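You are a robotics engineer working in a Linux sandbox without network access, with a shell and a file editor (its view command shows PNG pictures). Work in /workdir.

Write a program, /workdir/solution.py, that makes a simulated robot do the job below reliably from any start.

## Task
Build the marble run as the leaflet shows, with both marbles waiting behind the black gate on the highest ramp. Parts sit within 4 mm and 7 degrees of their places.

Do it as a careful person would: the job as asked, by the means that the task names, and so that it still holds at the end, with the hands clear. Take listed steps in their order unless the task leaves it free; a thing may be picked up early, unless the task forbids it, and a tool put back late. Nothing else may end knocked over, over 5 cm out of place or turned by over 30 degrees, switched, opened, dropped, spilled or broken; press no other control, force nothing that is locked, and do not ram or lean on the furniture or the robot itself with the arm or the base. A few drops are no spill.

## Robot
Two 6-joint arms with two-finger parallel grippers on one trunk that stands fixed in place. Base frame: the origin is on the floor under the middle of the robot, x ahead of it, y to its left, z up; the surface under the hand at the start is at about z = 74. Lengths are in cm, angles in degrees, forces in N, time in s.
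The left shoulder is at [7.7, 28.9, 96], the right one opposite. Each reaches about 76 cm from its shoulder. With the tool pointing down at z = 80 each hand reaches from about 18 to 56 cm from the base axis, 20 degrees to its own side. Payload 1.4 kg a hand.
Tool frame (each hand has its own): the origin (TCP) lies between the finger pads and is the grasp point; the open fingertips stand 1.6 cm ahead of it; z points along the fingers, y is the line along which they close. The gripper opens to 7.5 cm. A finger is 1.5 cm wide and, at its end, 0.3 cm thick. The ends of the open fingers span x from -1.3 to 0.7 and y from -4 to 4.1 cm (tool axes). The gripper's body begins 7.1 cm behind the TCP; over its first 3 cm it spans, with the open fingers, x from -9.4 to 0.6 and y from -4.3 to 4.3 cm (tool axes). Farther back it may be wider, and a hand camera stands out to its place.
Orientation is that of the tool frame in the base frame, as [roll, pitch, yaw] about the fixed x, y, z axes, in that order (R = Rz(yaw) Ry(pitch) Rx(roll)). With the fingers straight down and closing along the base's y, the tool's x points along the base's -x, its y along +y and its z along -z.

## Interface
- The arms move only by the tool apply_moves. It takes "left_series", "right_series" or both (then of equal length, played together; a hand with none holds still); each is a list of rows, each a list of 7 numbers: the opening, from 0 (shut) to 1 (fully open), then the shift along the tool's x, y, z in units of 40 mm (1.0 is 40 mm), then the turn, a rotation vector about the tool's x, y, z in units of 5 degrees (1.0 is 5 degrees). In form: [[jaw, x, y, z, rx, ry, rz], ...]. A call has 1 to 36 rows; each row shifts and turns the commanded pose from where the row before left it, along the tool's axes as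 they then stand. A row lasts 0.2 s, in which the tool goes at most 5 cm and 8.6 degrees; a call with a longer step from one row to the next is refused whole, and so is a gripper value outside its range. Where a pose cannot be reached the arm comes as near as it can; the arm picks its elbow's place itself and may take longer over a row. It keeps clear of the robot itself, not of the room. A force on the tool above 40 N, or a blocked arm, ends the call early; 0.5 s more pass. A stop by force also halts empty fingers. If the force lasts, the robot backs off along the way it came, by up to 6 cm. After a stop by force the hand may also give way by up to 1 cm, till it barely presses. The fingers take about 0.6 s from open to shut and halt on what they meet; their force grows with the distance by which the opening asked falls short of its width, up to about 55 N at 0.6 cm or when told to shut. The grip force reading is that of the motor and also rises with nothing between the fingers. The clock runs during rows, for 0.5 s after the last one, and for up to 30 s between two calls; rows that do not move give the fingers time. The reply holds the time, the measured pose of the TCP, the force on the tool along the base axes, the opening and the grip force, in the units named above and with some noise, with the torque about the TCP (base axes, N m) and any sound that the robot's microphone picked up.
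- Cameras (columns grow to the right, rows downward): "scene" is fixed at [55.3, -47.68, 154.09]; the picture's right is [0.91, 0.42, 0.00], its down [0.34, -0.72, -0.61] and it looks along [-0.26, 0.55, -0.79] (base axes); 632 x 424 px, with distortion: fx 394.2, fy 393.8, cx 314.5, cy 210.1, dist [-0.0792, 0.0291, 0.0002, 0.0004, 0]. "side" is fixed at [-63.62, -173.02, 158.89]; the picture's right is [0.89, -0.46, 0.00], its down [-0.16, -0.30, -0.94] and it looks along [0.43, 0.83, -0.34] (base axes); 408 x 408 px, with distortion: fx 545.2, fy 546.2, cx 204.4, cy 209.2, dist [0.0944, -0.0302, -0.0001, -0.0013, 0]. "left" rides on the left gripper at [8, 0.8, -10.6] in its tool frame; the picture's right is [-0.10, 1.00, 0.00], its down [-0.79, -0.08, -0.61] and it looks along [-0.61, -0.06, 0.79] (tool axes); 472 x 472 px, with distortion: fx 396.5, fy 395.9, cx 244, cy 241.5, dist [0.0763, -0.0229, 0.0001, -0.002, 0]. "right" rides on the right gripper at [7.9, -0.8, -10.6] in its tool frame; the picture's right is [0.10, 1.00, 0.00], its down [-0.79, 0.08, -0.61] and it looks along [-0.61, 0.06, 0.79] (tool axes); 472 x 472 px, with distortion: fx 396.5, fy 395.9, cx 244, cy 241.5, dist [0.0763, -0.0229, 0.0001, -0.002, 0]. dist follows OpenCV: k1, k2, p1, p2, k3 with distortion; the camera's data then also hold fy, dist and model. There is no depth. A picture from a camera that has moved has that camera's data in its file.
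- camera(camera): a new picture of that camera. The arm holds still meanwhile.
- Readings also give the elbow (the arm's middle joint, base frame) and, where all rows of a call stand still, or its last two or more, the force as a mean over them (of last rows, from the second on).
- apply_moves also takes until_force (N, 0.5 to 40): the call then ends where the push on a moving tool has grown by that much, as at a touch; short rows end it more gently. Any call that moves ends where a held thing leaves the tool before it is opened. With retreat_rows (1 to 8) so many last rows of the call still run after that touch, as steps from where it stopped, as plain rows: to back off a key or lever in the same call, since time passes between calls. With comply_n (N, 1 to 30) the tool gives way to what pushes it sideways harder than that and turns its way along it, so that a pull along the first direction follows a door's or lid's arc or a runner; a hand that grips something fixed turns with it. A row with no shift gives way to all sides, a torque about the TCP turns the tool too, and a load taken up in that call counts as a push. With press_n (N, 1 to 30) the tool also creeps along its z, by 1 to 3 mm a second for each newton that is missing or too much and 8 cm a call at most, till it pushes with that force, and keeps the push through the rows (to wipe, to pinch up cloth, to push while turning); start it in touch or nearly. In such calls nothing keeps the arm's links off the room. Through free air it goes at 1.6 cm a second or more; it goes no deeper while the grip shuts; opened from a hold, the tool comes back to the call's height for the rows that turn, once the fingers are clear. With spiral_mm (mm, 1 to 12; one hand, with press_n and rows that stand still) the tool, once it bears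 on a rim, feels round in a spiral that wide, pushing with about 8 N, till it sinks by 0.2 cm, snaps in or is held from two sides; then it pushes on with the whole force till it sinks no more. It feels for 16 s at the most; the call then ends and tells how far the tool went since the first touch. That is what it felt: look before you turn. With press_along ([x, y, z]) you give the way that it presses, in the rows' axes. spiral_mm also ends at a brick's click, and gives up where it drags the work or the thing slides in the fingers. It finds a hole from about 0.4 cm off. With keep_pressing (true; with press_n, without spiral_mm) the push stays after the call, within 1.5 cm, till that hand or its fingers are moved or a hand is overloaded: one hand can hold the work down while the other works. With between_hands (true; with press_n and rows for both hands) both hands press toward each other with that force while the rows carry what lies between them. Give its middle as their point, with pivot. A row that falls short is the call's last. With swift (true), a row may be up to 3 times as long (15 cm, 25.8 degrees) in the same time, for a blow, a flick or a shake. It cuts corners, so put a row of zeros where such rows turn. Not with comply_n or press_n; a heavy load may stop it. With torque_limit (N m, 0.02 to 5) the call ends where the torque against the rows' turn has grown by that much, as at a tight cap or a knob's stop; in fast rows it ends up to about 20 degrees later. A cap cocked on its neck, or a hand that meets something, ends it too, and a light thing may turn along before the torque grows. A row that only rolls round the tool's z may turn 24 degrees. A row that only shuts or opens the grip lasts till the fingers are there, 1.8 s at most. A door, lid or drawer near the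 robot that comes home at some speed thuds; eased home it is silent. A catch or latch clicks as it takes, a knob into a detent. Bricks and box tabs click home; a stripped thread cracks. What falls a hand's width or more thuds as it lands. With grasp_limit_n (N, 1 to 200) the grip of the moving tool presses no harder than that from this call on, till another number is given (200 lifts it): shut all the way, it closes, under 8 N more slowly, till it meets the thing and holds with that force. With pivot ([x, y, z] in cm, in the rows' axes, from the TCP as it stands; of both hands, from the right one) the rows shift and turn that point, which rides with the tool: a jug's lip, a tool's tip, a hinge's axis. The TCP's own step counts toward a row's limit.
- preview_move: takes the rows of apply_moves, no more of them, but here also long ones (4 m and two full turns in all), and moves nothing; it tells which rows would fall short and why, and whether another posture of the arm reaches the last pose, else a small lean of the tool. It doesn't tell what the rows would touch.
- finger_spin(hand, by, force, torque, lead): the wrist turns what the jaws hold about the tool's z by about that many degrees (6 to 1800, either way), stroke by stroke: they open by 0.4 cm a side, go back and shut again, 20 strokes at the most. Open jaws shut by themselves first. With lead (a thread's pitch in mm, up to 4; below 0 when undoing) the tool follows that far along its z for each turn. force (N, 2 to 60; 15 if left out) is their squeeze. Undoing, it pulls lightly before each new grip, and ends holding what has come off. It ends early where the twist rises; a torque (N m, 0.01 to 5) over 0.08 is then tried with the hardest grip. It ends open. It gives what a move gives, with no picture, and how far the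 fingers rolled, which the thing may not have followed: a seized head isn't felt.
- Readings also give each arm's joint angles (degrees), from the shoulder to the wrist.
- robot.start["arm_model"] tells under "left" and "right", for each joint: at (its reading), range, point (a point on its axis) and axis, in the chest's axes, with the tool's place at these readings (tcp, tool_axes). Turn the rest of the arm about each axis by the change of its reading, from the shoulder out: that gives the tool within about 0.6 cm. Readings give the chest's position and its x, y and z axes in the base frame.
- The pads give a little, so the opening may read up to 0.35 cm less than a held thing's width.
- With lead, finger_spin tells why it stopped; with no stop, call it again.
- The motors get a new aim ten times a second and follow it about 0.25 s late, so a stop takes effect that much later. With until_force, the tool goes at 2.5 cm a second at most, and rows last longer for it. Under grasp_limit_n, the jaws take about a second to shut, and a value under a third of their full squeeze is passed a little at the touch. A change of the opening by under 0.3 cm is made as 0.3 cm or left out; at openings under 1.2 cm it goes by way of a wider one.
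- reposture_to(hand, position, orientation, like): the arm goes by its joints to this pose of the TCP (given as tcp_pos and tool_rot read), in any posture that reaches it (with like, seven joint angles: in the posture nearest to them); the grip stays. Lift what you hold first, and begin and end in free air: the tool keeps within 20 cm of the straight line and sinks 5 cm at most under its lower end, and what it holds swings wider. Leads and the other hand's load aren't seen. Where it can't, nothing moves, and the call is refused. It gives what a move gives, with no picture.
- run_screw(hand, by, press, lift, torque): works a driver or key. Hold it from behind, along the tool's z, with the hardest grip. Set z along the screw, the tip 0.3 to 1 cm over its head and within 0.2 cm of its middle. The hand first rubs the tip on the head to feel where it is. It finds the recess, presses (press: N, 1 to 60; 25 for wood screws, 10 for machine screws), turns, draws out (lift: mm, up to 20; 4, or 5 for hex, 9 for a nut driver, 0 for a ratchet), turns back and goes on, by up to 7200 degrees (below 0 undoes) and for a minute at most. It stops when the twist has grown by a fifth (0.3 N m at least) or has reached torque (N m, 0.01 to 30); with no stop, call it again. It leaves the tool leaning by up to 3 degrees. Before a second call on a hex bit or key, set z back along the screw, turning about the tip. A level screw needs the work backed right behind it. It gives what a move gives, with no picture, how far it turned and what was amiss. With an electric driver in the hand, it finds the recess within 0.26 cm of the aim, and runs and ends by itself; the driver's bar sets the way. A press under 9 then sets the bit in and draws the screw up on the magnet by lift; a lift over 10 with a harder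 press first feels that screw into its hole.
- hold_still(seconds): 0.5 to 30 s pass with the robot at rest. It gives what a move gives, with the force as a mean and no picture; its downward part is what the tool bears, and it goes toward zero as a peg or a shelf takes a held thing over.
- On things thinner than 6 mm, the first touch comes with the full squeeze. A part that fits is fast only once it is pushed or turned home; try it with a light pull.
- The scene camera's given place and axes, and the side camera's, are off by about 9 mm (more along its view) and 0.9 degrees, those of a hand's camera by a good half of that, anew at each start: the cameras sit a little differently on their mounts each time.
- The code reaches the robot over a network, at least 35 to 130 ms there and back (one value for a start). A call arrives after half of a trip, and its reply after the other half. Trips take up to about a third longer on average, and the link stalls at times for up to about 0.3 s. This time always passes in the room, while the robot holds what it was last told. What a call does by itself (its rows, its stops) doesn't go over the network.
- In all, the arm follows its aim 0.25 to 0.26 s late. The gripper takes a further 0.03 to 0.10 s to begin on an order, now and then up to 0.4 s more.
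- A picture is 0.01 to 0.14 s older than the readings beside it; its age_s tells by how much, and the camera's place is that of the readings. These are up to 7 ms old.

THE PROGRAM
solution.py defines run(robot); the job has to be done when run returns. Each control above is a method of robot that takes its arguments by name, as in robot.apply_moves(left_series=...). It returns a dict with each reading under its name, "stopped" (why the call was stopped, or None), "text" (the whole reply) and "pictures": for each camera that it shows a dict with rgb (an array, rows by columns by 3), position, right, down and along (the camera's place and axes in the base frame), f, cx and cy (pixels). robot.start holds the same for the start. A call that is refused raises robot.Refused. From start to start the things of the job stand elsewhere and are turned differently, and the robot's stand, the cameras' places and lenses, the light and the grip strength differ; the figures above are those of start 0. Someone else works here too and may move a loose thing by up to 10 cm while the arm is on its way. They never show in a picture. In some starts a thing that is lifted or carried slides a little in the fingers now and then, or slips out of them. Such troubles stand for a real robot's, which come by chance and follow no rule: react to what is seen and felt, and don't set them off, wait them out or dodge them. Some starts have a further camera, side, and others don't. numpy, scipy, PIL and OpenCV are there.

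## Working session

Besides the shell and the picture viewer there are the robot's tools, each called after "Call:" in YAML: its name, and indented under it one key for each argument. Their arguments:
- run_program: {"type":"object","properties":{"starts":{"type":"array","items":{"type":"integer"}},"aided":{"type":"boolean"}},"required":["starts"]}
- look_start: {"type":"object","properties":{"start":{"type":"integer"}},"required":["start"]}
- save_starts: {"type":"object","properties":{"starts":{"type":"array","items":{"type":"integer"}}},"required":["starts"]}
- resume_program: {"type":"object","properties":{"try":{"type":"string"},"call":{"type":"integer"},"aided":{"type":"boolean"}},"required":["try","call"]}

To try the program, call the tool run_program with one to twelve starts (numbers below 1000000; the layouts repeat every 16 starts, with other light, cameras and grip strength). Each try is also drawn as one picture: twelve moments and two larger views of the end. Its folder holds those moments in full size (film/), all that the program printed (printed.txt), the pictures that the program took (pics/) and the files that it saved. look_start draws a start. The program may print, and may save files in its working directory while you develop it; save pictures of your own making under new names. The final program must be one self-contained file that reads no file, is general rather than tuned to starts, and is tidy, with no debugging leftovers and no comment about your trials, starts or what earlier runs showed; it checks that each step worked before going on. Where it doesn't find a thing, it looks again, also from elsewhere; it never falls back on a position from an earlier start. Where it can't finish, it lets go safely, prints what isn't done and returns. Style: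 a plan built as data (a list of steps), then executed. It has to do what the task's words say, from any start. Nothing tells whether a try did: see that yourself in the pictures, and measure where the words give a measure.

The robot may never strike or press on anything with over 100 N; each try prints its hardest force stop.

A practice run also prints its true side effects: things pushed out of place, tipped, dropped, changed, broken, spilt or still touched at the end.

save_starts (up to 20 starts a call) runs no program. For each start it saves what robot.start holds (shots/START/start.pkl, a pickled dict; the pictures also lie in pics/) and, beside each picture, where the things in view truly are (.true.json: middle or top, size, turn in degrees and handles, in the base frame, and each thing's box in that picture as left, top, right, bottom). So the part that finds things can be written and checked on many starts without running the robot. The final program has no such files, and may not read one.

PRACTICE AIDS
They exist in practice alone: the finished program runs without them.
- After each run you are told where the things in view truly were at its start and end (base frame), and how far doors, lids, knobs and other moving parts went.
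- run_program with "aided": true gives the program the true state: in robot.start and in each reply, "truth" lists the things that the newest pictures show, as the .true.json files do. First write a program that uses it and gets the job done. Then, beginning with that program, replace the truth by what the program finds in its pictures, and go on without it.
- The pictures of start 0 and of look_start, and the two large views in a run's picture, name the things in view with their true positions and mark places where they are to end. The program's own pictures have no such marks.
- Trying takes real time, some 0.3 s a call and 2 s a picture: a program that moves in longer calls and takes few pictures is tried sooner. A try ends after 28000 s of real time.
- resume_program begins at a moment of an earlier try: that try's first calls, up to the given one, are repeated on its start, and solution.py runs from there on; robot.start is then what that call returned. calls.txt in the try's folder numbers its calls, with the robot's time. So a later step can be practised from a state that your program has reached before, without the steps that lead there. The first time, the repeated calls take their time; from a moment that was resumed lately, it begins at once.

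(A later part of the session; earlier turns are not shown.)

View /workdir/tmp/m.png

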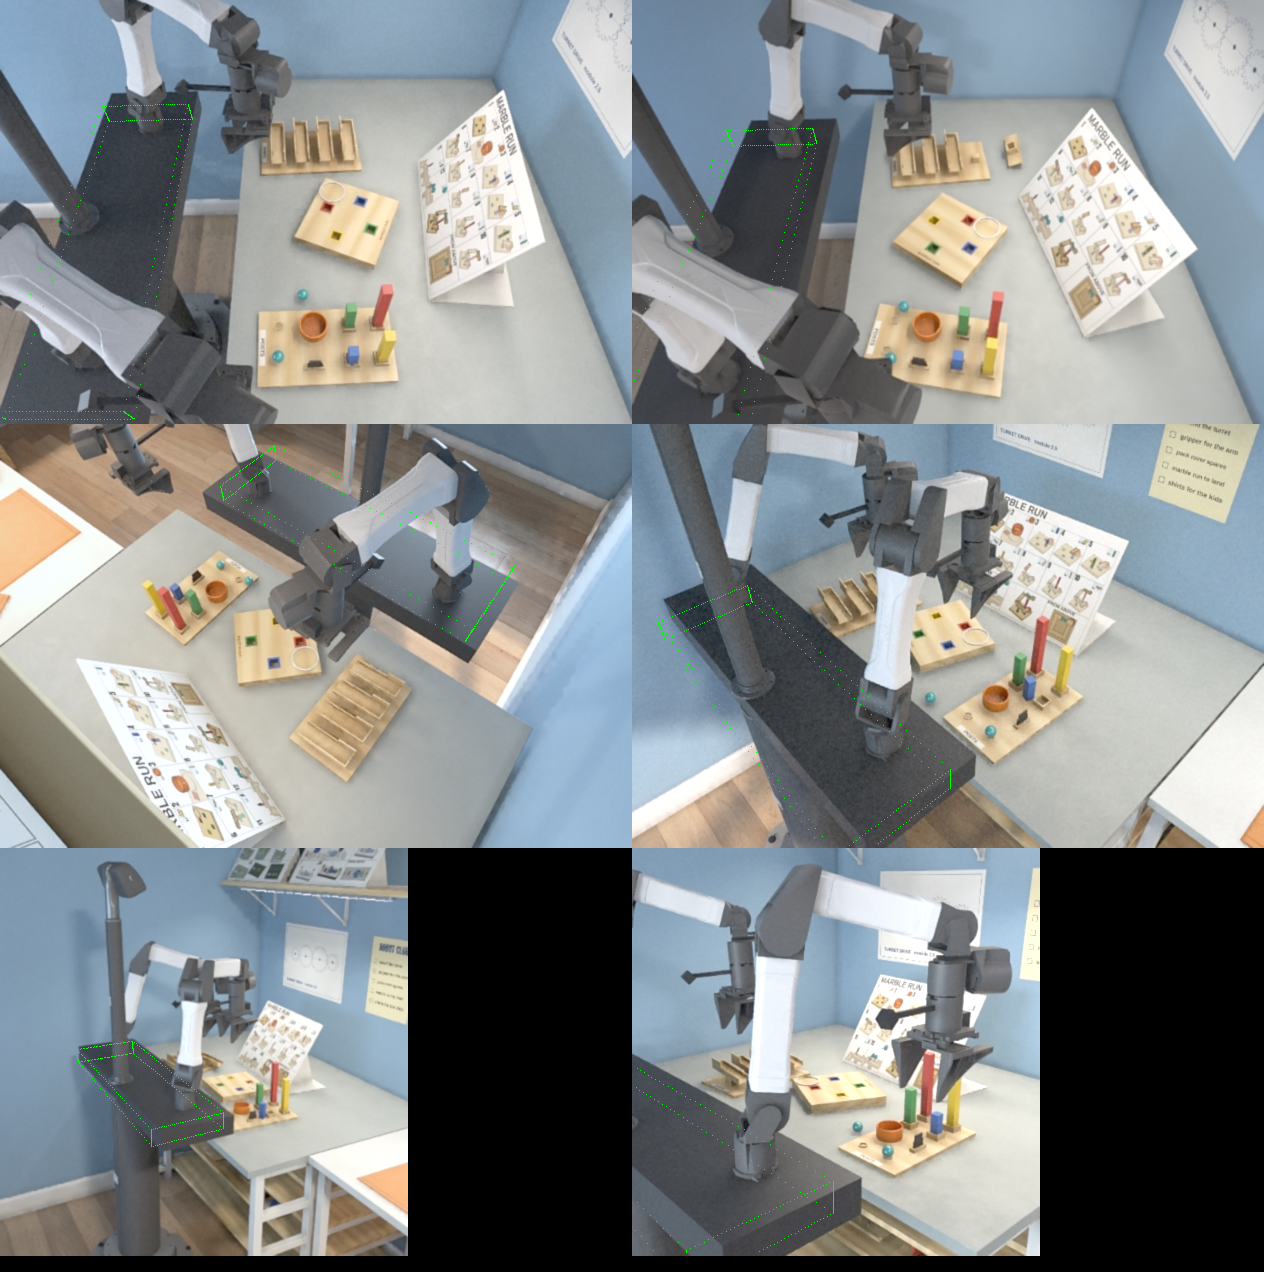

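```bash
cd /workdir; ls -la . src tmp runs | head -120
```

```text
.:
total 68
drwxr-xr-x  8 agent agent  4096 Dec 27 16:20 .
drwxr-xr-x 22 root  root   4096 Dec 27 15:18 ..
-rw-r--r--  1 agent agent  2758 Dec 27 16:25 dev.py
-rw-r--r--  1 agent agent  2433 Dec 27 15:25 explib.py
-rw-r--r--  1 agent agent  1444 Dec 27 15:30 explib2.py
-rw-r--r--  1 agent agent  1575 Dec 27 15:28 kin.py
-rw-r--r--  1 agent agent   945 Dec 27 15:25 mont.py
drwxr-xr-x  2 agent agent  4096 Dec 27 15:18 pics
drwxr-xr-x 11 agent agent  4096 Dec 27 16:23 runs
drwxr-xr-x 32 agent agent  4096 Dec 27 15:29 shots
-rw-r--r--  1 agent agent 10675 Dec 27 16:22 solution.py
drwxr-xr-x  2 agent agent  4096 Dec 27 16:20 src
drwxr-xr-x  3 agent agent  4096 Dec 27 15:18 start0
drwxr-xr-x  2 agent agent  4096 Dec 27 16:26 tmp

runs:
total 44
drwxr-xr-x 11 agent agent 4096 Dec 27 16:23 .
drwxr-xr-x  8 agent agent 4096 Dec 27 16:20 ..
drwxr-xr-x  3 agent agent 4096 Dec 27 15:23 002_start1
drwxr-xr-x  4 agent agent 4096 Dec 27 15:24 003_start0
drwxr-xr-x  4 agent agent 4096 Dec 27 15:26 004_start0
drwxr-xr-x  4 agent agent 4096 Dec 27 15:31 006_start0
drwxr-xr-x  4 agent agent 4096 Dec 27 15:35 007_start0
drwxr-xr-x  4 agent agent 4096 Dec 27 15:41 008_start0
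drwxr-xr-x  4 agent agent 4096 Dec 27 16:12 009_start0
drwxr-xr-x  4 agent agent 4096 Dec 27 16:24 010_start0
drwxr-xr-x  4 agent agent 4096 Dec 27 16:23 010_start5

src:
total 60
drwxr-xr-x 2 agent agent  4096 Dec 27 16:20 .
drwxr-xr-x 8 agent agent  4096 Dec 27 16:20 ..
-rw-r--r-- 1 agent agent  3754 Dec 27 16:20 a_geom.py
-rw-r--r-- 1 agent agent 22557 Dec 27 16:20 b_vision.py
-rw-r--r-- 1 agent agent 10221 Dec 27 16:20 c_parts.py
-rw-r--r-- 1 agent agent  4854 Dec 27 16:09 d_chain.py
-rw-r--r-- 1 agent agent   217 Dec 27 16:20 head.py

tmp:
total 49452
drwxr-xr-x 2 agent agent     4096 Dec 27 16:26 .
drwxr-xr-x 8 agent agent     4096 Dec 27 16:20 ..
-rw-r--r-- 1 agent agent     4330 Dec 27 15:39 arm0.py
-rw-r--r-- 1 agent agent   105218 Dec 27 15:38 b1.pkl
-rw-r--r-- 1 agent agent     1060 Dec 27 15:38 b1.py
-rw-r--r-- 1 agent agent   108992 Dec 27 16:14 b2.pkl
-rw-r--r-- 1 agent agent      489 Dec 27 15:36 col.py
-rw-r--r-- 1 agent agent     1808 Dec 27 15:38 e1.py
-rw-r--r-- 1 agent agent     1786 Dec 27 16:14 e2.py
-rw-r--r-- 1 agent agent     1966 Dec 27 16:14 e3.py
-rw-r--r-- 1 agent agent     2378 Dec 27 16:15 e4.py
-rw-r--r-- 1 agent agent      733 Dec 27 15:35 f1.py
-rw-r--r-- 1 agent agent     1069 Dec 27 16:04 g1.py
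-rw-r--r-- 1 agent agent     1615 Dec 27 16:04 g2.py
-rw-r--r-- 1 agent agent     4613 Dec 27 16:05 g3.py
-rw-r--r-- 1 agent agent     1156 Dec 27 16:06 h1.py
-rw-r--r-- 1 agent agent      932 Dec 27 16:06 h2.pkl
-rw-r--r-- 1 agent agent      728 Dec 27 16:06 h2.py
-rw-r--r-- 1 agent agent     1075 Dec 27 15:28 k1.py
-rw-r--r-- 1 agent agent     1964 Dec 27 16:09 k2.py
-rw-r--r-- 1 agent agent  1935977 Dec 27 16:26 m.png
-rw-r--r-- 1 agent agent  2029824 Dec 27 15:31 m2.png
-rw-r--r-- 1 agent agent      840 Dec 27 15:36 o1.py
-rw-r--r-- 1 agent agent      555 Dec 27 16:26 p1.py
-rw-r--r-- 1 agent agent     2787 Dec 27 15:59 r1.py
-rw-r--r-- 1 agent agent 40110367 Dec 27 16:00 robs.pkl
-rw-r--r-- 1 agent agent     1935 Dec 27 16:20 s1.py
-rw-r--r-- 1 agent agent  1564946 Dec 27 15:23 sc0.png
-rw-r--r-- 1 agent agent  1612780 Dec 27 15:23 sc1.png
-rw-r--r-- 1 agent agent  1621374 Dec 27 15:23 sc2.png
-rw-r--r-- 1 agent agent  1423996 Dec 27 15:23 sc3.png
-rw-r--r-- 1 agent agent     2096 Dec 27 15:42 shapefit.py
-rw-r--r-- 1 agent agent     2510 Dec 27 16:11 x1.py
-rw-r--r-- 1 agent agent     1850 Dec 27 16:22 x2.py
```

```bash
cd /workdir; cat src/head.py src/a_geom.py src/b_vision.py
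```

```text
import collections
import functools
import heapq
import itertools
import math

import cv2
import numpy as np
from scipy import ndimage
from scipy.spatial import ConvexHull
from scipy.spatial.transform import Rotation
# ---------------------------------------------------------------- geometry

EX, EY, EZ = np.eye(3)


def unit(v):
    v = np.asarray(v, float)
    return v / np.maximum(np.linalg.norm(v, axis=-1, keepdims=True), 1e-12)


def turn(vector):
    """Rotation matrix of a rotation vector in degrees."""
    return cv2.Rodrigues(np.radians(np.asarray(vector, float)))[0]


def turn_of(matrix):
    """Rotation vector, in degrees, of a rotation matrix."""
    return Rotation.from_matrix(matrix).as_rotvec(degrees=True)


def pose(place=(0, 0, 0), axes=None):
    m = np.eye(4)
    m[:3, 3] = place
    if axes is not None:
        m[:3, :3] = axes
    return m


def flat(x, y, z, yaw=0.0):
    return pose((x, y, z), turn((0, 0, yaw)))


def inverse(m):
    return np.linalg.inv(m)


def apply(m, points):
    """Points moved by a pose, or by each of several poses."""
    place = m[:3, 3] if m.ndim == 2 else m[..., None, :3, 3]
    return np.asarray(points, float) @ np.swapaxes(m[..., :3, :3], -1, -2) + place


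def nudge(six):
    """Pose of a shift (cm) and a rotation vector (degrees)."""
    return pose(six[:3], turn(six[3:]))


def six_of(m):
    return np.concatenate([m[..., :3, 3], turn_of(m[..., :3, :3])], axis=-1)


def swung(m, six, centre):
    """A pose shifted, and turned about a point, along the room's axes."""
    return pose(centre) @ nudge(six) @ pose(-np.asarray(centre)) @ m


def gap(a, b):
    """Distance (cm) and angle (degrees) between two poses."""
    d = six_of(inverse(a) @ b)
    return np.linalg.norm(d[:3]), np.linalg.norm(d[3:])


def yaw_of(m):
    return math.degrees(math.atan2(m[1, 0], m[0, 0]))


def tilt_of(m):
    return math.degrees(math.acos(np.clip(m[2, 2], -1, 1)))


def wrap(angle, period=360.0):
    return (angle + period / 2) % period - period / 2


def raised(m, height):
    return pose((0, 0, height)) @ m


def backed(tool, distance):
    return tool @ pose((0, 0, -distance))


class Solid:
    """A convex body: the hull of some corners."""

    def __init__(self, corners):
        self.corners = np.asarray(corners, float)
        planes = np.unique(ConvexHull(self.corners).equations.round(5), axis=0)
        self.normals, self.offsets = planes[:, :3], planes[:, 3]
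        self.middle = (self.corners.min(0) + self.corners.max(0)) / 2
        self.radius = np.linalg.norm(self.corners - self.middle, axis=1).max()

    def distance(self, points):
        """Lower bound of the distance to the body; below zero inside it."""
        return (points @ self.normals.T + self.offsets).max(axis=-1)

    def blocks(self, eye, points):
        """Which of the points the body hides from the eye."""
        start = self.normals @ eye + self.offsets
        rate = (points - eye) @ self.normals.T
        rate[np.abs(rate) < 1e-9] = 1e-9
        at = -start / rate
        enter = np.where(rate < 0, at, 0).max(axis=1)
        leave = np.where(rate > 0, at, 1).min(axis=1)
        return np.minimum(leave, 1) > np.maximum(enter, 0)

    def edges(self):
        """Each edge as its two ends and the normals of its two faces."""
        on = np.abs(self.corners @ self.normals.T + self.offsets) < 1e-3
        for i, j in itertools.combinations(range(len(self.corners)), 2):
            faces = self.normals[on[i] & on[j]]
            if len(faces) == 2:
                yield self.corners[i], self.corners[j], faces[0], faces[1]


def block(xs, ys, zs, frame=None):
    corners = np.array(list(itertools.product(xs, ys, zs)), float)
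    return Solid(corners if frame is None else apply(frame, corners))


def circle(radius, z=0.0, count=16, at=(0, 0)):
    a = (np.arange(count) + 0.5) * 2 * np.pi / count
    return np.c_[at[0] + radius * np.cos(a), at[1] + radius * np.sin(a), np.full(count, z)]
# ---------------------------------------------------------------- vision

def ramp_up(x, low, high):
    return np.clip((x - low) / (high - low), 0, 1)


def tint_of(rgb, name):
    """How surely (0 to 1) white-balanced pixels have the named colour."""
    total = rgb.sum(axis=-1) + 12
    r, g, b = np.moveaxis(rgb, -1, 0) / total
    if name == 'red':
        return ramp_up(r - g, 0.13, 0.22) * ramp_up(r - g - 4.5 * (g - b), -0.08, 0.06)
    if name == 'orange':
        return (ramp_up(r - g - (g - b), 0.03, 0.10)
                * ramp_up(r - g - 5.5 * (g - b), 0.06, -0.06))
    if name == 'yellow':
        return ramp_up((g - b) - (r - g), 0.11, 0.18) * ramp_up(r - g, -0.04, 0.0)
    if name == 'green':
        return ramp_up(g - r, 0.05, 0.12) * ramp_up(g - b - 0.3 * (g - r), -0.01, 0.04)
    if name == 'teal':
        return (ramp_up(np.minimum(g, b) - r, 0.08, 0.16)
                * ramp_up(np.abs(g - b) - 0.3 * (g - r), 0.04, -0.01))
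    if name == 'blue':
        return ramp_up(b - g, 0.07, 0.13) * ramp_up(b - g - 0.9 * (g - r), -0.03, 0.03)
    if name == 'wood':
        return ramp_up(r - b, 0.05, 0.10) * ramp_up((g - b) - (r - g), -0.10, -0.04)
    if name == 'white':
        return ramp_up(r - b, 0.14, 0.07) * ramp_up(total, 150, 260)
    return ramp_up(total, 190, 110) * ramp_up(np.abs(r - b), 0.22, 0.12)      # black


class Picture:
    """A camera picture; eye is the camera's pose (right, down, along) in the room."""

    def __init__(self, data):
        rgb = np.asarray(data['rgb'], np.float32)
        self.size = np.array(rgb.shape[1::-1])
        self.rgb = cv2.GaussianBlur(rgb * self.balance(rgb), (0, 0), 0.6)
        self.focal = np.array([data['f'], data.get('fy', data['f'])])
        self.centre = np.array([data['cx'], data['cy']])
        self.dist = np.asarray(data.get('dist', np.zeros(5)), float)
        axes = Rotation.from_matrix(np.c_[data['right'], data['down'], data['along']])
        self.eye = pose(data['position'], axes.as_matrix())
        self.hiders = []                    # shapes of the robot itself, with their poses

    @staticmethod
    def balance(rgb):
        """Gains that make the nearly grey things in the picture grey."""
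        pixels = rgb[::4, ::4].reshape(-1, 3)
        gains = np.ones(3, np.float32)
        for spread in (0.25, 0.18):
            now = pixels * gains
            top = now.max(axis=1)
            grey = (top > 55) & (pixels.max(axis=1) < 245) & (np.ptp(now, axis=1) < spread * top)
            if grey.sum() > 200:
                mean = np.median(pixels[grey] / pixels[grey].mean(axis=1, keepdims=True), axis=0)
                gains = np.clip(np.float32([1.0, 1.01, 0.97]) / mean, 0.88, 1.14)
        return gains

    def pixels(self, points):
        """Pixels of points given in the camera's frame."""
        xy = points[..., :2] / np.maximum(points[..., 2:], 0.5)
        x, y = xy[..., 0], xy[..., 1]
        k1, k2, p1, p2, _ = self.dist
        r2 = np.minimum(x * x + y * y, 1.3)
        grow = 1 + r2 * (k1 + k2 * r2)
        bent = np.stack([x * grow + 2 * p1 * x * y + p2 * (r2 + 2 * x * x),
                         y * grow + 2 * p2 * x * y + p1 * (r2 + 2 * y * y)], axis=-1)
        return bent * self.focal + self.centre

    def project(self, points):
        return self.pixels(apply(inverse(self.eye), points))

    def shows(self, points):
        ahead = apply(inverse(self.eye), points)
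        return self.inside(self.pixels(ahead)) & (ahead[..., 2] > 2)

    def straightened(self, shrink):
        """The picture made smaller and free of distortion, and its camera matrix."""
        (fx, fy), (cx, cy) = self.focal, self.centre
        matrix = np.array([[fx, 0, cx], [0, fy, cy], [0, 0, 1]])
        small = np.diag([1 / shrink, 1 / shrink, 1]) @ matrix
        size = tuple(int(n / shrink) for n in self.size)
        grid = cv2.initUndistortRectifyMap(matrix, self.dist, None, small, size, cv2.CV_32FC1)
        soft = cv2.GaussianBlur(self.rgb, (0, 0), 0.45 * shrink) if shrink > 1.2 else self.rgb
        return cv2.remap(soft, *grid, cv2.INTER_LINEAR, borderMode=cv2.BORDER_REPLICATE), small

    def inside(self, pixels, border=2):
        return ((pixels >= border) & (pixels <= self.size - 1 - border)).all(axis=-1)

    def sample(self, pixels, image=None):
        grid = np.asarray(pixels, np.float32)
        rows = grid.reshape(len(grid), -1, 2)
        values = cv2.remap(self.rgb if image is None else image, rows, None, cv2.INTER_LINEAR,
                           borderMode=cv2.BORDER_REPLICATE)
        return values.reshape(grid.shape[:-1] + values.shape[2:])


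class Shape:
    """A body made of solids, with sample points along its edges.

    Each sample has a place, a tangent, the normals of the two faces that meet there, a
    kind (outer or inner edge) and the body's colour there.
    """
    OUTER, INNER = range(2)

    def __init__(self, solids=(), tint='', step=0.25):
        self.solids, self.step = [], step
        self.rows, self.kinds, self.tints = np.zeros((0, 4, 3)), np.zeros(0, int), np.zeros(0, 'U8')
        self.add(solids, tint)

    def add_samples(self, rows, kind, tint):
        rows = np.asarray(rows, float).reshape(-1, 4, 3)
        self.rows = np.concatenate([self.rows, rows])
        self.kinds = np.r_[self.kinds, np.full(len(rows), kind)]
        self.tints = np.r_[self.tints, np.full(len(rows), tint, 'U8')]

    def along(self, a, b):
        count = max(1, round(np.linalg.norm(b - a) / self.step))
        return a + np.outer((np.arange(count) + 0.5) / count, b - a)

    def add(self, solids, tint):
        self.solids += solids
        quadrants = np.array([(-1, -1), (1, -1), (-1, 1), (1, 1)])
        for solid in solids:
            for a, b, n1, n2 in solid.edges():
                points = self.along(a, b)
                probes = points[:, None] + 0.02 * quadrants @ [n1, n2]
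                filled = np.any([s.distance(probes) < 0 for s in self.solids], axis=0)
                for point, fill in zip(points, filled):
                    if fill.sum() == 1:
                        self.add_samples([point, unit(b - a), n1, n2], self.OUTER, tint)
                    elif fill.sum() == 3:
                        s1, s2 = quadrants[fill.argmin()]
                        self.add_samples([point, unit(b - a), s1 * n1, s2 * n2], self.INNER, tint)

    def add_circle(self, radius, z, up, out, tint, at=(0, 0)):
        """The round edge between a face that looks up or down and one that looks out or in."""
        for point in circle(radius, z, round(2 * np.pi * radius / self.step), at):
            away = unit(point - (*at, z))
            self.add_samples([point, np.cross(EZ, away), up * EZ, out * away], self.OUTER, tint)

    def samples(self, eye):
        return self.rows, self.kinds, self.tints

    def hides(self, eye, points):
        hidden = np.zeros(len(points), bool)
        rays = unit(points - eye)
        for solid in self.solids:
            to = solid.middle - eye
            near = np.flatnonzero(to @ to - (rays @ to) ** 2 < solid.radius ** 2)
            if len(near):
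                hidden[near] |= solid.blocks(eye, points[near])
        return hidden


class Round(Shape):
    """A ball, or a drum of some height about the z axis: its outline goes with the viewpoint."""

    def __init__(self, radius, height, tint, step):
        super().__init__(step=step)
        self.radius, self.height, self.tint = radius, height, tint
        if height:
            rings = [circle(radius, z) for z in (0, height)]
        else:
            rings = [circle(radius * math.cos(a), radius * math.sin(a), 8)
                     for a in np.radians([-70, -25, 25, 70])]
        self.solids = [Solid(np.concatenate(rings))]

    def samples(self, eye):
        toward = eye * (1, 1, 0) if self.height else eye
        near = min(self.radius / max(np.linalg.norm(toward), 1e-6), 1)
        ahead = unit(toward)
        side = unit(np.cross(ahead, EZ + 1e-6))
        if self.height:
            heights = self.along(0 * EZ, self.height * EZ)
            sides = np.repeat([side, -side], len(heights), axis=0)
            middles = np.tile(heights, (2, 1))
        else:
            ring = circle(1, 0, round(2 * np.pi * self.radius / self.step))
            sides, middles = ring[:, :2] @ [side, np.cross(ahead, side)], 0
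        out = near * ahead + math.sqrt(1 - near ** 2) * sides
        rows = np.stack([middles + self.radius * out, np.cross(ahead, sides), out, out], axis=1)
        return (np.concatenate([self.rows, rows]), np.r_[self.kinds, [self.OUTER] * len(rows)],
                np.r_[self.tints, [self.tint] * len(rows)])


def tint_fit(name, rim, within, beyond):
    """How well the colours on the two sides of an edge suit a body of that colour."""
    outer = within * (1 - (0 if name == 'wood' else 0.8) * beyond)
    return 0.08 + 0.92 * np.where(rim, outer, np.minimum(within, beyond))


class Outline:
    """The edges of a shape that a picture shows when the shape has a given pose to its camera."""

    def __init__(self, picture, shape, seen, hiders=(), whole_view=False):
        self.picture = picture
        eye = inverse(seen)[:3, 3]
        rows, kinds, tints = shape.samples(eye)
        point, tangent, n1, n2 = np.moveaxis(rows, 1, 0)
        pixels = picture.pixels(apply(seen, point))
        keep = (picture.inside(pixels) | whole_view) & (apply(seen, point)[:, 2] > 2)
        self.whole = (~shape.hides(eye, point + 0.03 * (n1 + n2)))
        keep &= self.whole
        for other, other_seen in hiders:
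            to_other = inverse(other_seen) @ seen
            keep[keep] = ~other.hides(apply(to_other, eye),
                                      apply(to_other, (point + 0.08 * (n1 + n2))[keep]))
        ray = unit(point - eye)
        across = np.cross(ray, tangent)
        keep &= np.linalg.norm(across, axis=1) > 0.2
        point, n1, n2, ray, across, tangent = (v[keep] for v in (point, n1, n2, ray, across, tangent))
        across = unit(across) * np.sign((across * (n1 + n2)).sum(axis=1, keepdims=True) + 1e-9)
        self.points, self.kinds, self.tints, self.pixels = point, kinds[keep], tints[keep], pixels[keep]
        run = unit(picture.pixels(apply(seen, point + 0.01 * tangent)) - self.pixels)
        out = picture.pixels(apply(seen, point + 0.01 * across)) - self.pixels
        normal = run[:, ::-1] * (1, -1)
        self.normals = normal * np.sign((normal * out).sum(axis=1, keepdims=True) + 1e-12)
        facing = np.maximum((ray * n1).sum(axis=1), (ray * n2).sum(axis=1))
        self.rim = (facing > -0.02) & (self.kinds != Shape.INNER)
        # Of two faces that both show, the one that looks more upward is the brighter.
        up = (picture.eye @ seen)[2, :3]
        side = np.sign(((n1 - n2) * across).sum(axis=1)) * np.where(self.kinds == Shape.INNER, -1, 1)
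        lift = (n1 - n2) @ up
        self.brighter = np.where(~self.rim & (np.abs(lift) > 0.6), side * np.sign(lift), 0)
        self.weights = np.where(self.kinds == Shape.INNER, 0.4, 1.0)

    def __len__(self):
        return len(self.points)

    def search(self, reach):
        """Find the steps in the picture up to reach pixels to either side of each sample."""
        self.reach = reach
        steps = np.arange(-reach - 3, reach + 4)
        line = self.pixels[:, None] + steps[:, None] * self.normals[:, None]
        run = 1.5 * self.normals[:, None, ::-1] * (1, -1)
        left, middle, right = (self.picture.sample(line + k * run) for k in (-1, 0, 1))
        colour = (left + middle + right) / 3
        slope = (colour[:, 2:] - colour[:, :-2]) / 2
        size = np.sqrt((slope ** 2).mean(axis=2))
        askew = np.sqrt((((right - left) / 3)[:, 3:-3] ** 2).mean(axis=2))
        before, here, after = size[:, 1:-3], size[:, 2:-2], size[:, 3:-1]
        peak = (here > before) & (here >= after)
        self.offsets = steps[3:-3] + peak * 0.5 * (after - before) / (2 * here - before - after + 1e-6)
        floor = 1.2 + 0.016 * colour[:, 3:-3].mean(axis=2)
        strength = peak * here ** 2 / (here ** 2 + floor ** 2 + 4 * askew ** 2)
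        strength *= self.picture.inside(line[:, 3:-3], 1)
        rising = np.sign(slope[:, 2:-2].sum(axis=2))
        strength *= np.where(rising * self.brighter[:, None] < 0, 0.3, 1)
        for name in set(self.tints) - {''}:
            mine = self.tints == name
            tint = tint_of(colour[mine], name)
            within = np.maximum(tint[:, :-6], tint[:, 1:-5])
            strength[mine] *= tint_fit(name, self.rim[mine, None], within, tint[:, 6:])
        self.strength = strength

    def shifts(self, seen):
        """How far each sample has moved across its edge, in pixels, at another pose."""
        moved = self.picture.pixels(apply(seen, self.points)) - self.pixels
        return (moved * self.normals).sum(axis=1)


class Fit:
    """Poses of shapes fitted to the edges in pictures.

    views is a list of (picture, shape, hiders); seen(x) gives, for parameters x, each shape's
    pose in its camera's frame. The parameters start at zero and have the given spread.
    """

    def __init__(self, views, seen, spread, tries=1500):
        self.views, self.seen = views, seen
        self.spread = np.asarray(spread, float)
        self.x = np.zeros(len(self.spread))
        self.match, self.count, self.share, self.score = 0.0, 0, 0.0, 0.0
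        self.cover = np.diag(self.spread ** 2)
        if self.trace(None):
            if tries:
                self.x = self.explore(tries)
            for reach in (5, 3):
                if self.trace(reach):
                    self.x = self.x + self.settle(np.zeros(len(self.x)), (1.5, 1.0, 0.8, 0.8, 0.8))
            if self.trace(3):
                self.judge()

    def trace(self, reach):
        now = self.seen(self.x)
        self.outlines = [Outline(picture, shape, seen, hiders)
                         for (picture, shape, hiders), seen in zip(self.views, now)]
        if sum(map(len, self.outlines)) < 8:
            return False
        columns = []
        for step in np.diag(self.spread * 1e-3):
            moved = self.seen(self.x + step)
            columns.append(np.concatenate([o.shifts(m) for o, m in zip(self.outlines, moved)]))
        self.slopes = np.array(columns).T * 1e3              # pixels for each spread
        if reach is None:
            usual = np.percentile(np.linalg.norm(self.slopes, axis=1), 85)
            reach = int(np.clip(2.5 * usual, 4, 45))
        shown = [o for o in self.outlines if len(o)]
        for outline in shown:
            outline.search(reach)
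        self.reach = reach
        self.offsets, self.strength, self.weights = (
            np.concatenate([getattr(o, name) for o in shown])
            for name in ('offsets', 'strength', 'weights'))
        return True

    def nearness(self, z, width):
        miss = self.offsets - (self.slopes @ z)[:, None]
        return self.strength * np.exp(-0.5 * (miss / width) ** 2)

    def settle(self, z, widths):
        """Least squares toward the nearest strong edges; z is in units of the spread."""
        start = self.x / self.spread
        for width in widths:
            near = self.nearness(z, width) ** 2
            total = near.sum(axis=1) + 1e-9
            aim = (near * self.offsets).sum(axis=1) / total
            weight = self.weights * total / (total + 0.1) / (2 * width ** 2)
            self.firmness = (self.slopes.T * weight) @ self.slopes + np.eye(len(z))
            z = np.linalg.solve(self.firmness, self.slopes.T @ (weight * aim) - start)
        return z * self.spread

    def explore(self, tries):
        """The best of many random poses within the spread, each narrowed down."""
        random = np.random.default_rng(0)
        some = random.permutation(len(self.slopes))[:260]
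        slopes, strength = self.slopes[some], self.strength[some] * self.weights[some, None]
        rows = np.arange(len(some))
        crowd = random.normal(size=(tries, len(self.x)))
        crowd[0] = 0
        widths = [w for w in (5.0, 3.0, 1.8, 1.1) if w <= max(self.reach / 5, 1.1)]
        for width in widths:
            bell = np.exp(-0.5 * (np.arange(-12, 13) / width) ** 2) - 1
            field = ndimage.grey_dilation(strength, structure=bell[None], mode='constant')
            field = np.pad(np.maximum(field, 0), ((0, 0), (1, 1)))
            field[:, 1:-1] -= 0.7 * field[:, 1:-1].mean(axis=1, keepdims=True)
            firm = slopes.T @ slopes / len(some) / width ** 2 + 3 * np.eye(len(self.x))
            scatter = np.linalg.cholesky(np.linalg.inv(firm)).T * 0.5
            for _ in range(2):
                index = np.clip(np.rint(crowd @ slopes.T) + self.reach + 1, 0, field.shape[1] - 1)
                score = field[rows, index.astype(int)].mean(axis=1) - 0.003 * (crowd ** 2).sum(axis=1)
                best = self.distinct(crowd[np.argsort(-score)[:200]], slopes, width, 24)
                crowd = np.repeat(best, tries // 40, axis=0)
                crowd = np.r_[best, crowd + random.normal(size=crowd.shape) @ scatter]
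        ends = [self.settle(z, (2.0, 1.5, 1.0, 1.0)) / self.spread for z in best[:10]]
        scores = [np.average(self.nearness(z, 0.9).max(axis=1), weights=self.weights)
                  - 0.003 * z @ z for z in ends]
        return ends[int(np.argmax(scores))] * self.spread

    @staticmethod
    def distinct(crowd, slopes, width, count):
        shifts = crowd @ slopes[:60].T
        free, chosen = np.ones(len(crowd), bool), []
        while free.any() and len(chosen) < count:
            chosen.append(free.argmax())
            free &= ((shifts - shifts[chosen[-1]]) ** 2).mean(axis=1) > (0.7 * width) ** 2
        return crowd[chosen]

    def judge(self):
        near = self.nearness(np.zeros(len(self.x)), 1.0).max(axis=1)
        self.match, self.count = np.average(near, weights=self.weights), len(near)
        self.score = float(self.weights @ (near - 0.25))
        self.share = self.count / max(1, sum(o.whole.sum() for o in self.outlines))
        ends = np.cumsum([len(o) for o in self.outlines])
        self.hits = np.split(near, ends[:-1])
        self.settle(np.zeros(len(self.x)), (0.8,))
        self.cover = np.linalg.inv(self.firmness) * np.outer(self.spread, self.spread)


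class Sweep:
    """A search through one picture for shapes that rest somewhere on a level surface."""

    def __init__(self, picture, shrink):
        self.picture = picture
        self.image, self.matrix = picture.straightened(shrink)
        self.slope = [cv2.Sobel(self.image, -1, *axis, scale=1 / 8) for axis in ((1, 0), (0, 1))]
        self.floor = 1.5 + 0.025 * self.image.mean(axis=2)
        self.maps, self.tints = {}, {}

    def answer(self, way, tint, rim, brighter):
        """A map of how well each pixel suits an edge whose normal points one of 16 ways."""
        key = way, tint, rim, brighter
        if key not in self.maps:
            c, s = math.cos(way * np.pi / 8), math.sin(way * np.pi / 8)
            across, askew = c * self.slope[0] + s * self.slope[1], c * self.slope[1] - s * self.slope[0]
            power, stray = (cv2.transform(v * v, np.full((1, 3), 1 / 3)) for v in (across, askew))
            strength = power / (power + self.floor ** 2 + 6 * stray)
            if brighter:
                strength *= np.where(across[..., 1] * brighter < 0, np.float32(0.2), np.float32(1))
            if tint:
                if tint not in self.tints:
                    self.tints[tint] = tint_of(self.image, tint).astype(np.float32)
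                within, beyond = (cv2.warpAffine(self.tints[tint], np.float32([[1, 0, k * c], [0, 1, k * s]]),
                                                 strength.shape[::-1]) for k in (1.2, -2))
                strength *= tint_fit(tint, rim, within, beyond)
            strength = cv2.GaussianBlur(cv2.dilate(strength, np.ones((3, 3))), (0, 0), 0.7)
            self.maps[key] = strength - 0.5 * cv2.blur(strength, (15, 15))
        return self.maps[key]

    def scores(self, shape, placed, step, cells):
        """How well the shape suits the picture on a grid of places round the given pose."""
        to_camera = inverse(self.picture.eye)
        outline = Outline(self.picture, shape, to_camera @ placed, whole_view=True)
        some = np.unique(np.linspace(0, len(outline) - 1, min(len(outline), 70)).astype(int))
        corner = pose((-step * (cells // 2), -step * (cells // 2), 0)) @ placed
        starts = apply(to_camera @ corner, outline.points[some]) @ self.matrix.T
        grid = self.matrix @ to_camera[:3, :3] * step
        ways = np.rint(np.arctan2(*outline.normals[some].T[::-1]) * 8 / np.pi).astype(int) % 16
        total = np.zeros((cells, cells), np.float32)
        for i, start, way in zip(some, starts, ways):
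            grid[:, 2] = start
            answer = self.answer(way, outline.tints[i], outline.rim[i], outline.brighter[i])
            total += outline.weights[i] * cv2.warpPerspective(
                answer, grid, (cells, cells), flags=cv2.INTER_NEAREST | cv2.WARP_INVERSE_MAP)
        return total / max(outline.weights[some].sum(), 6)

    def best(self, shape, lying, yaws, area, step, count):
        """The likeliest poses with their scores. area is (x0, x1, y0, y1)."""
        x0, x1, y0, y1 = area
        middle = np.array([(x0 + x1) / 2, (y0 + y1) / 2, lying[2, 3]])
        width = 0.4 * np.linalg.norm(middle - self.picture.eye[:3, 3])
        width = min(width, max(x1 - x0, y1 - y0))
        cells = 2 * math.ceil(width / step / 2) + 1
        found = []
        for x, y in itertools.product(*(low + width * (np.arange(math.ceil((high - low) / width)) + 0.5)
                                        for low, high in ((x0, x1), (y0, y1)))):
            corners = np.array([x, y, middle[2]]) + circle(width * 0.6, 0, 8)
            if not self.picture.shows(corners).any():
                continue
            stack = np.array([self.scores(shape, flat(x, y, 0, yaw) @ lying, step, cells) for yaw in yaws])
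            size = (min(len(yaws), 5), 5, 5)
            peaks = np.argwhere(stack == ndimage.maximum_filter(stack, size, mode=('wrap', 'nearest', 'nearest')))
            for k, j, i in peaks[np.argsort(-stack[tuple(peaks.T)])[:count]]:
                at = np.array([x, y]) + step * (np.array([i, j]) - cells // 2)
                if at[0] <= x1 and at[1] <= y1:
                    found.append((stack[k, j, i], flat(*at, 0, yaws[k]) @ lying))
        return sorted(found, key=lambda item: -item[0])[:count]
```

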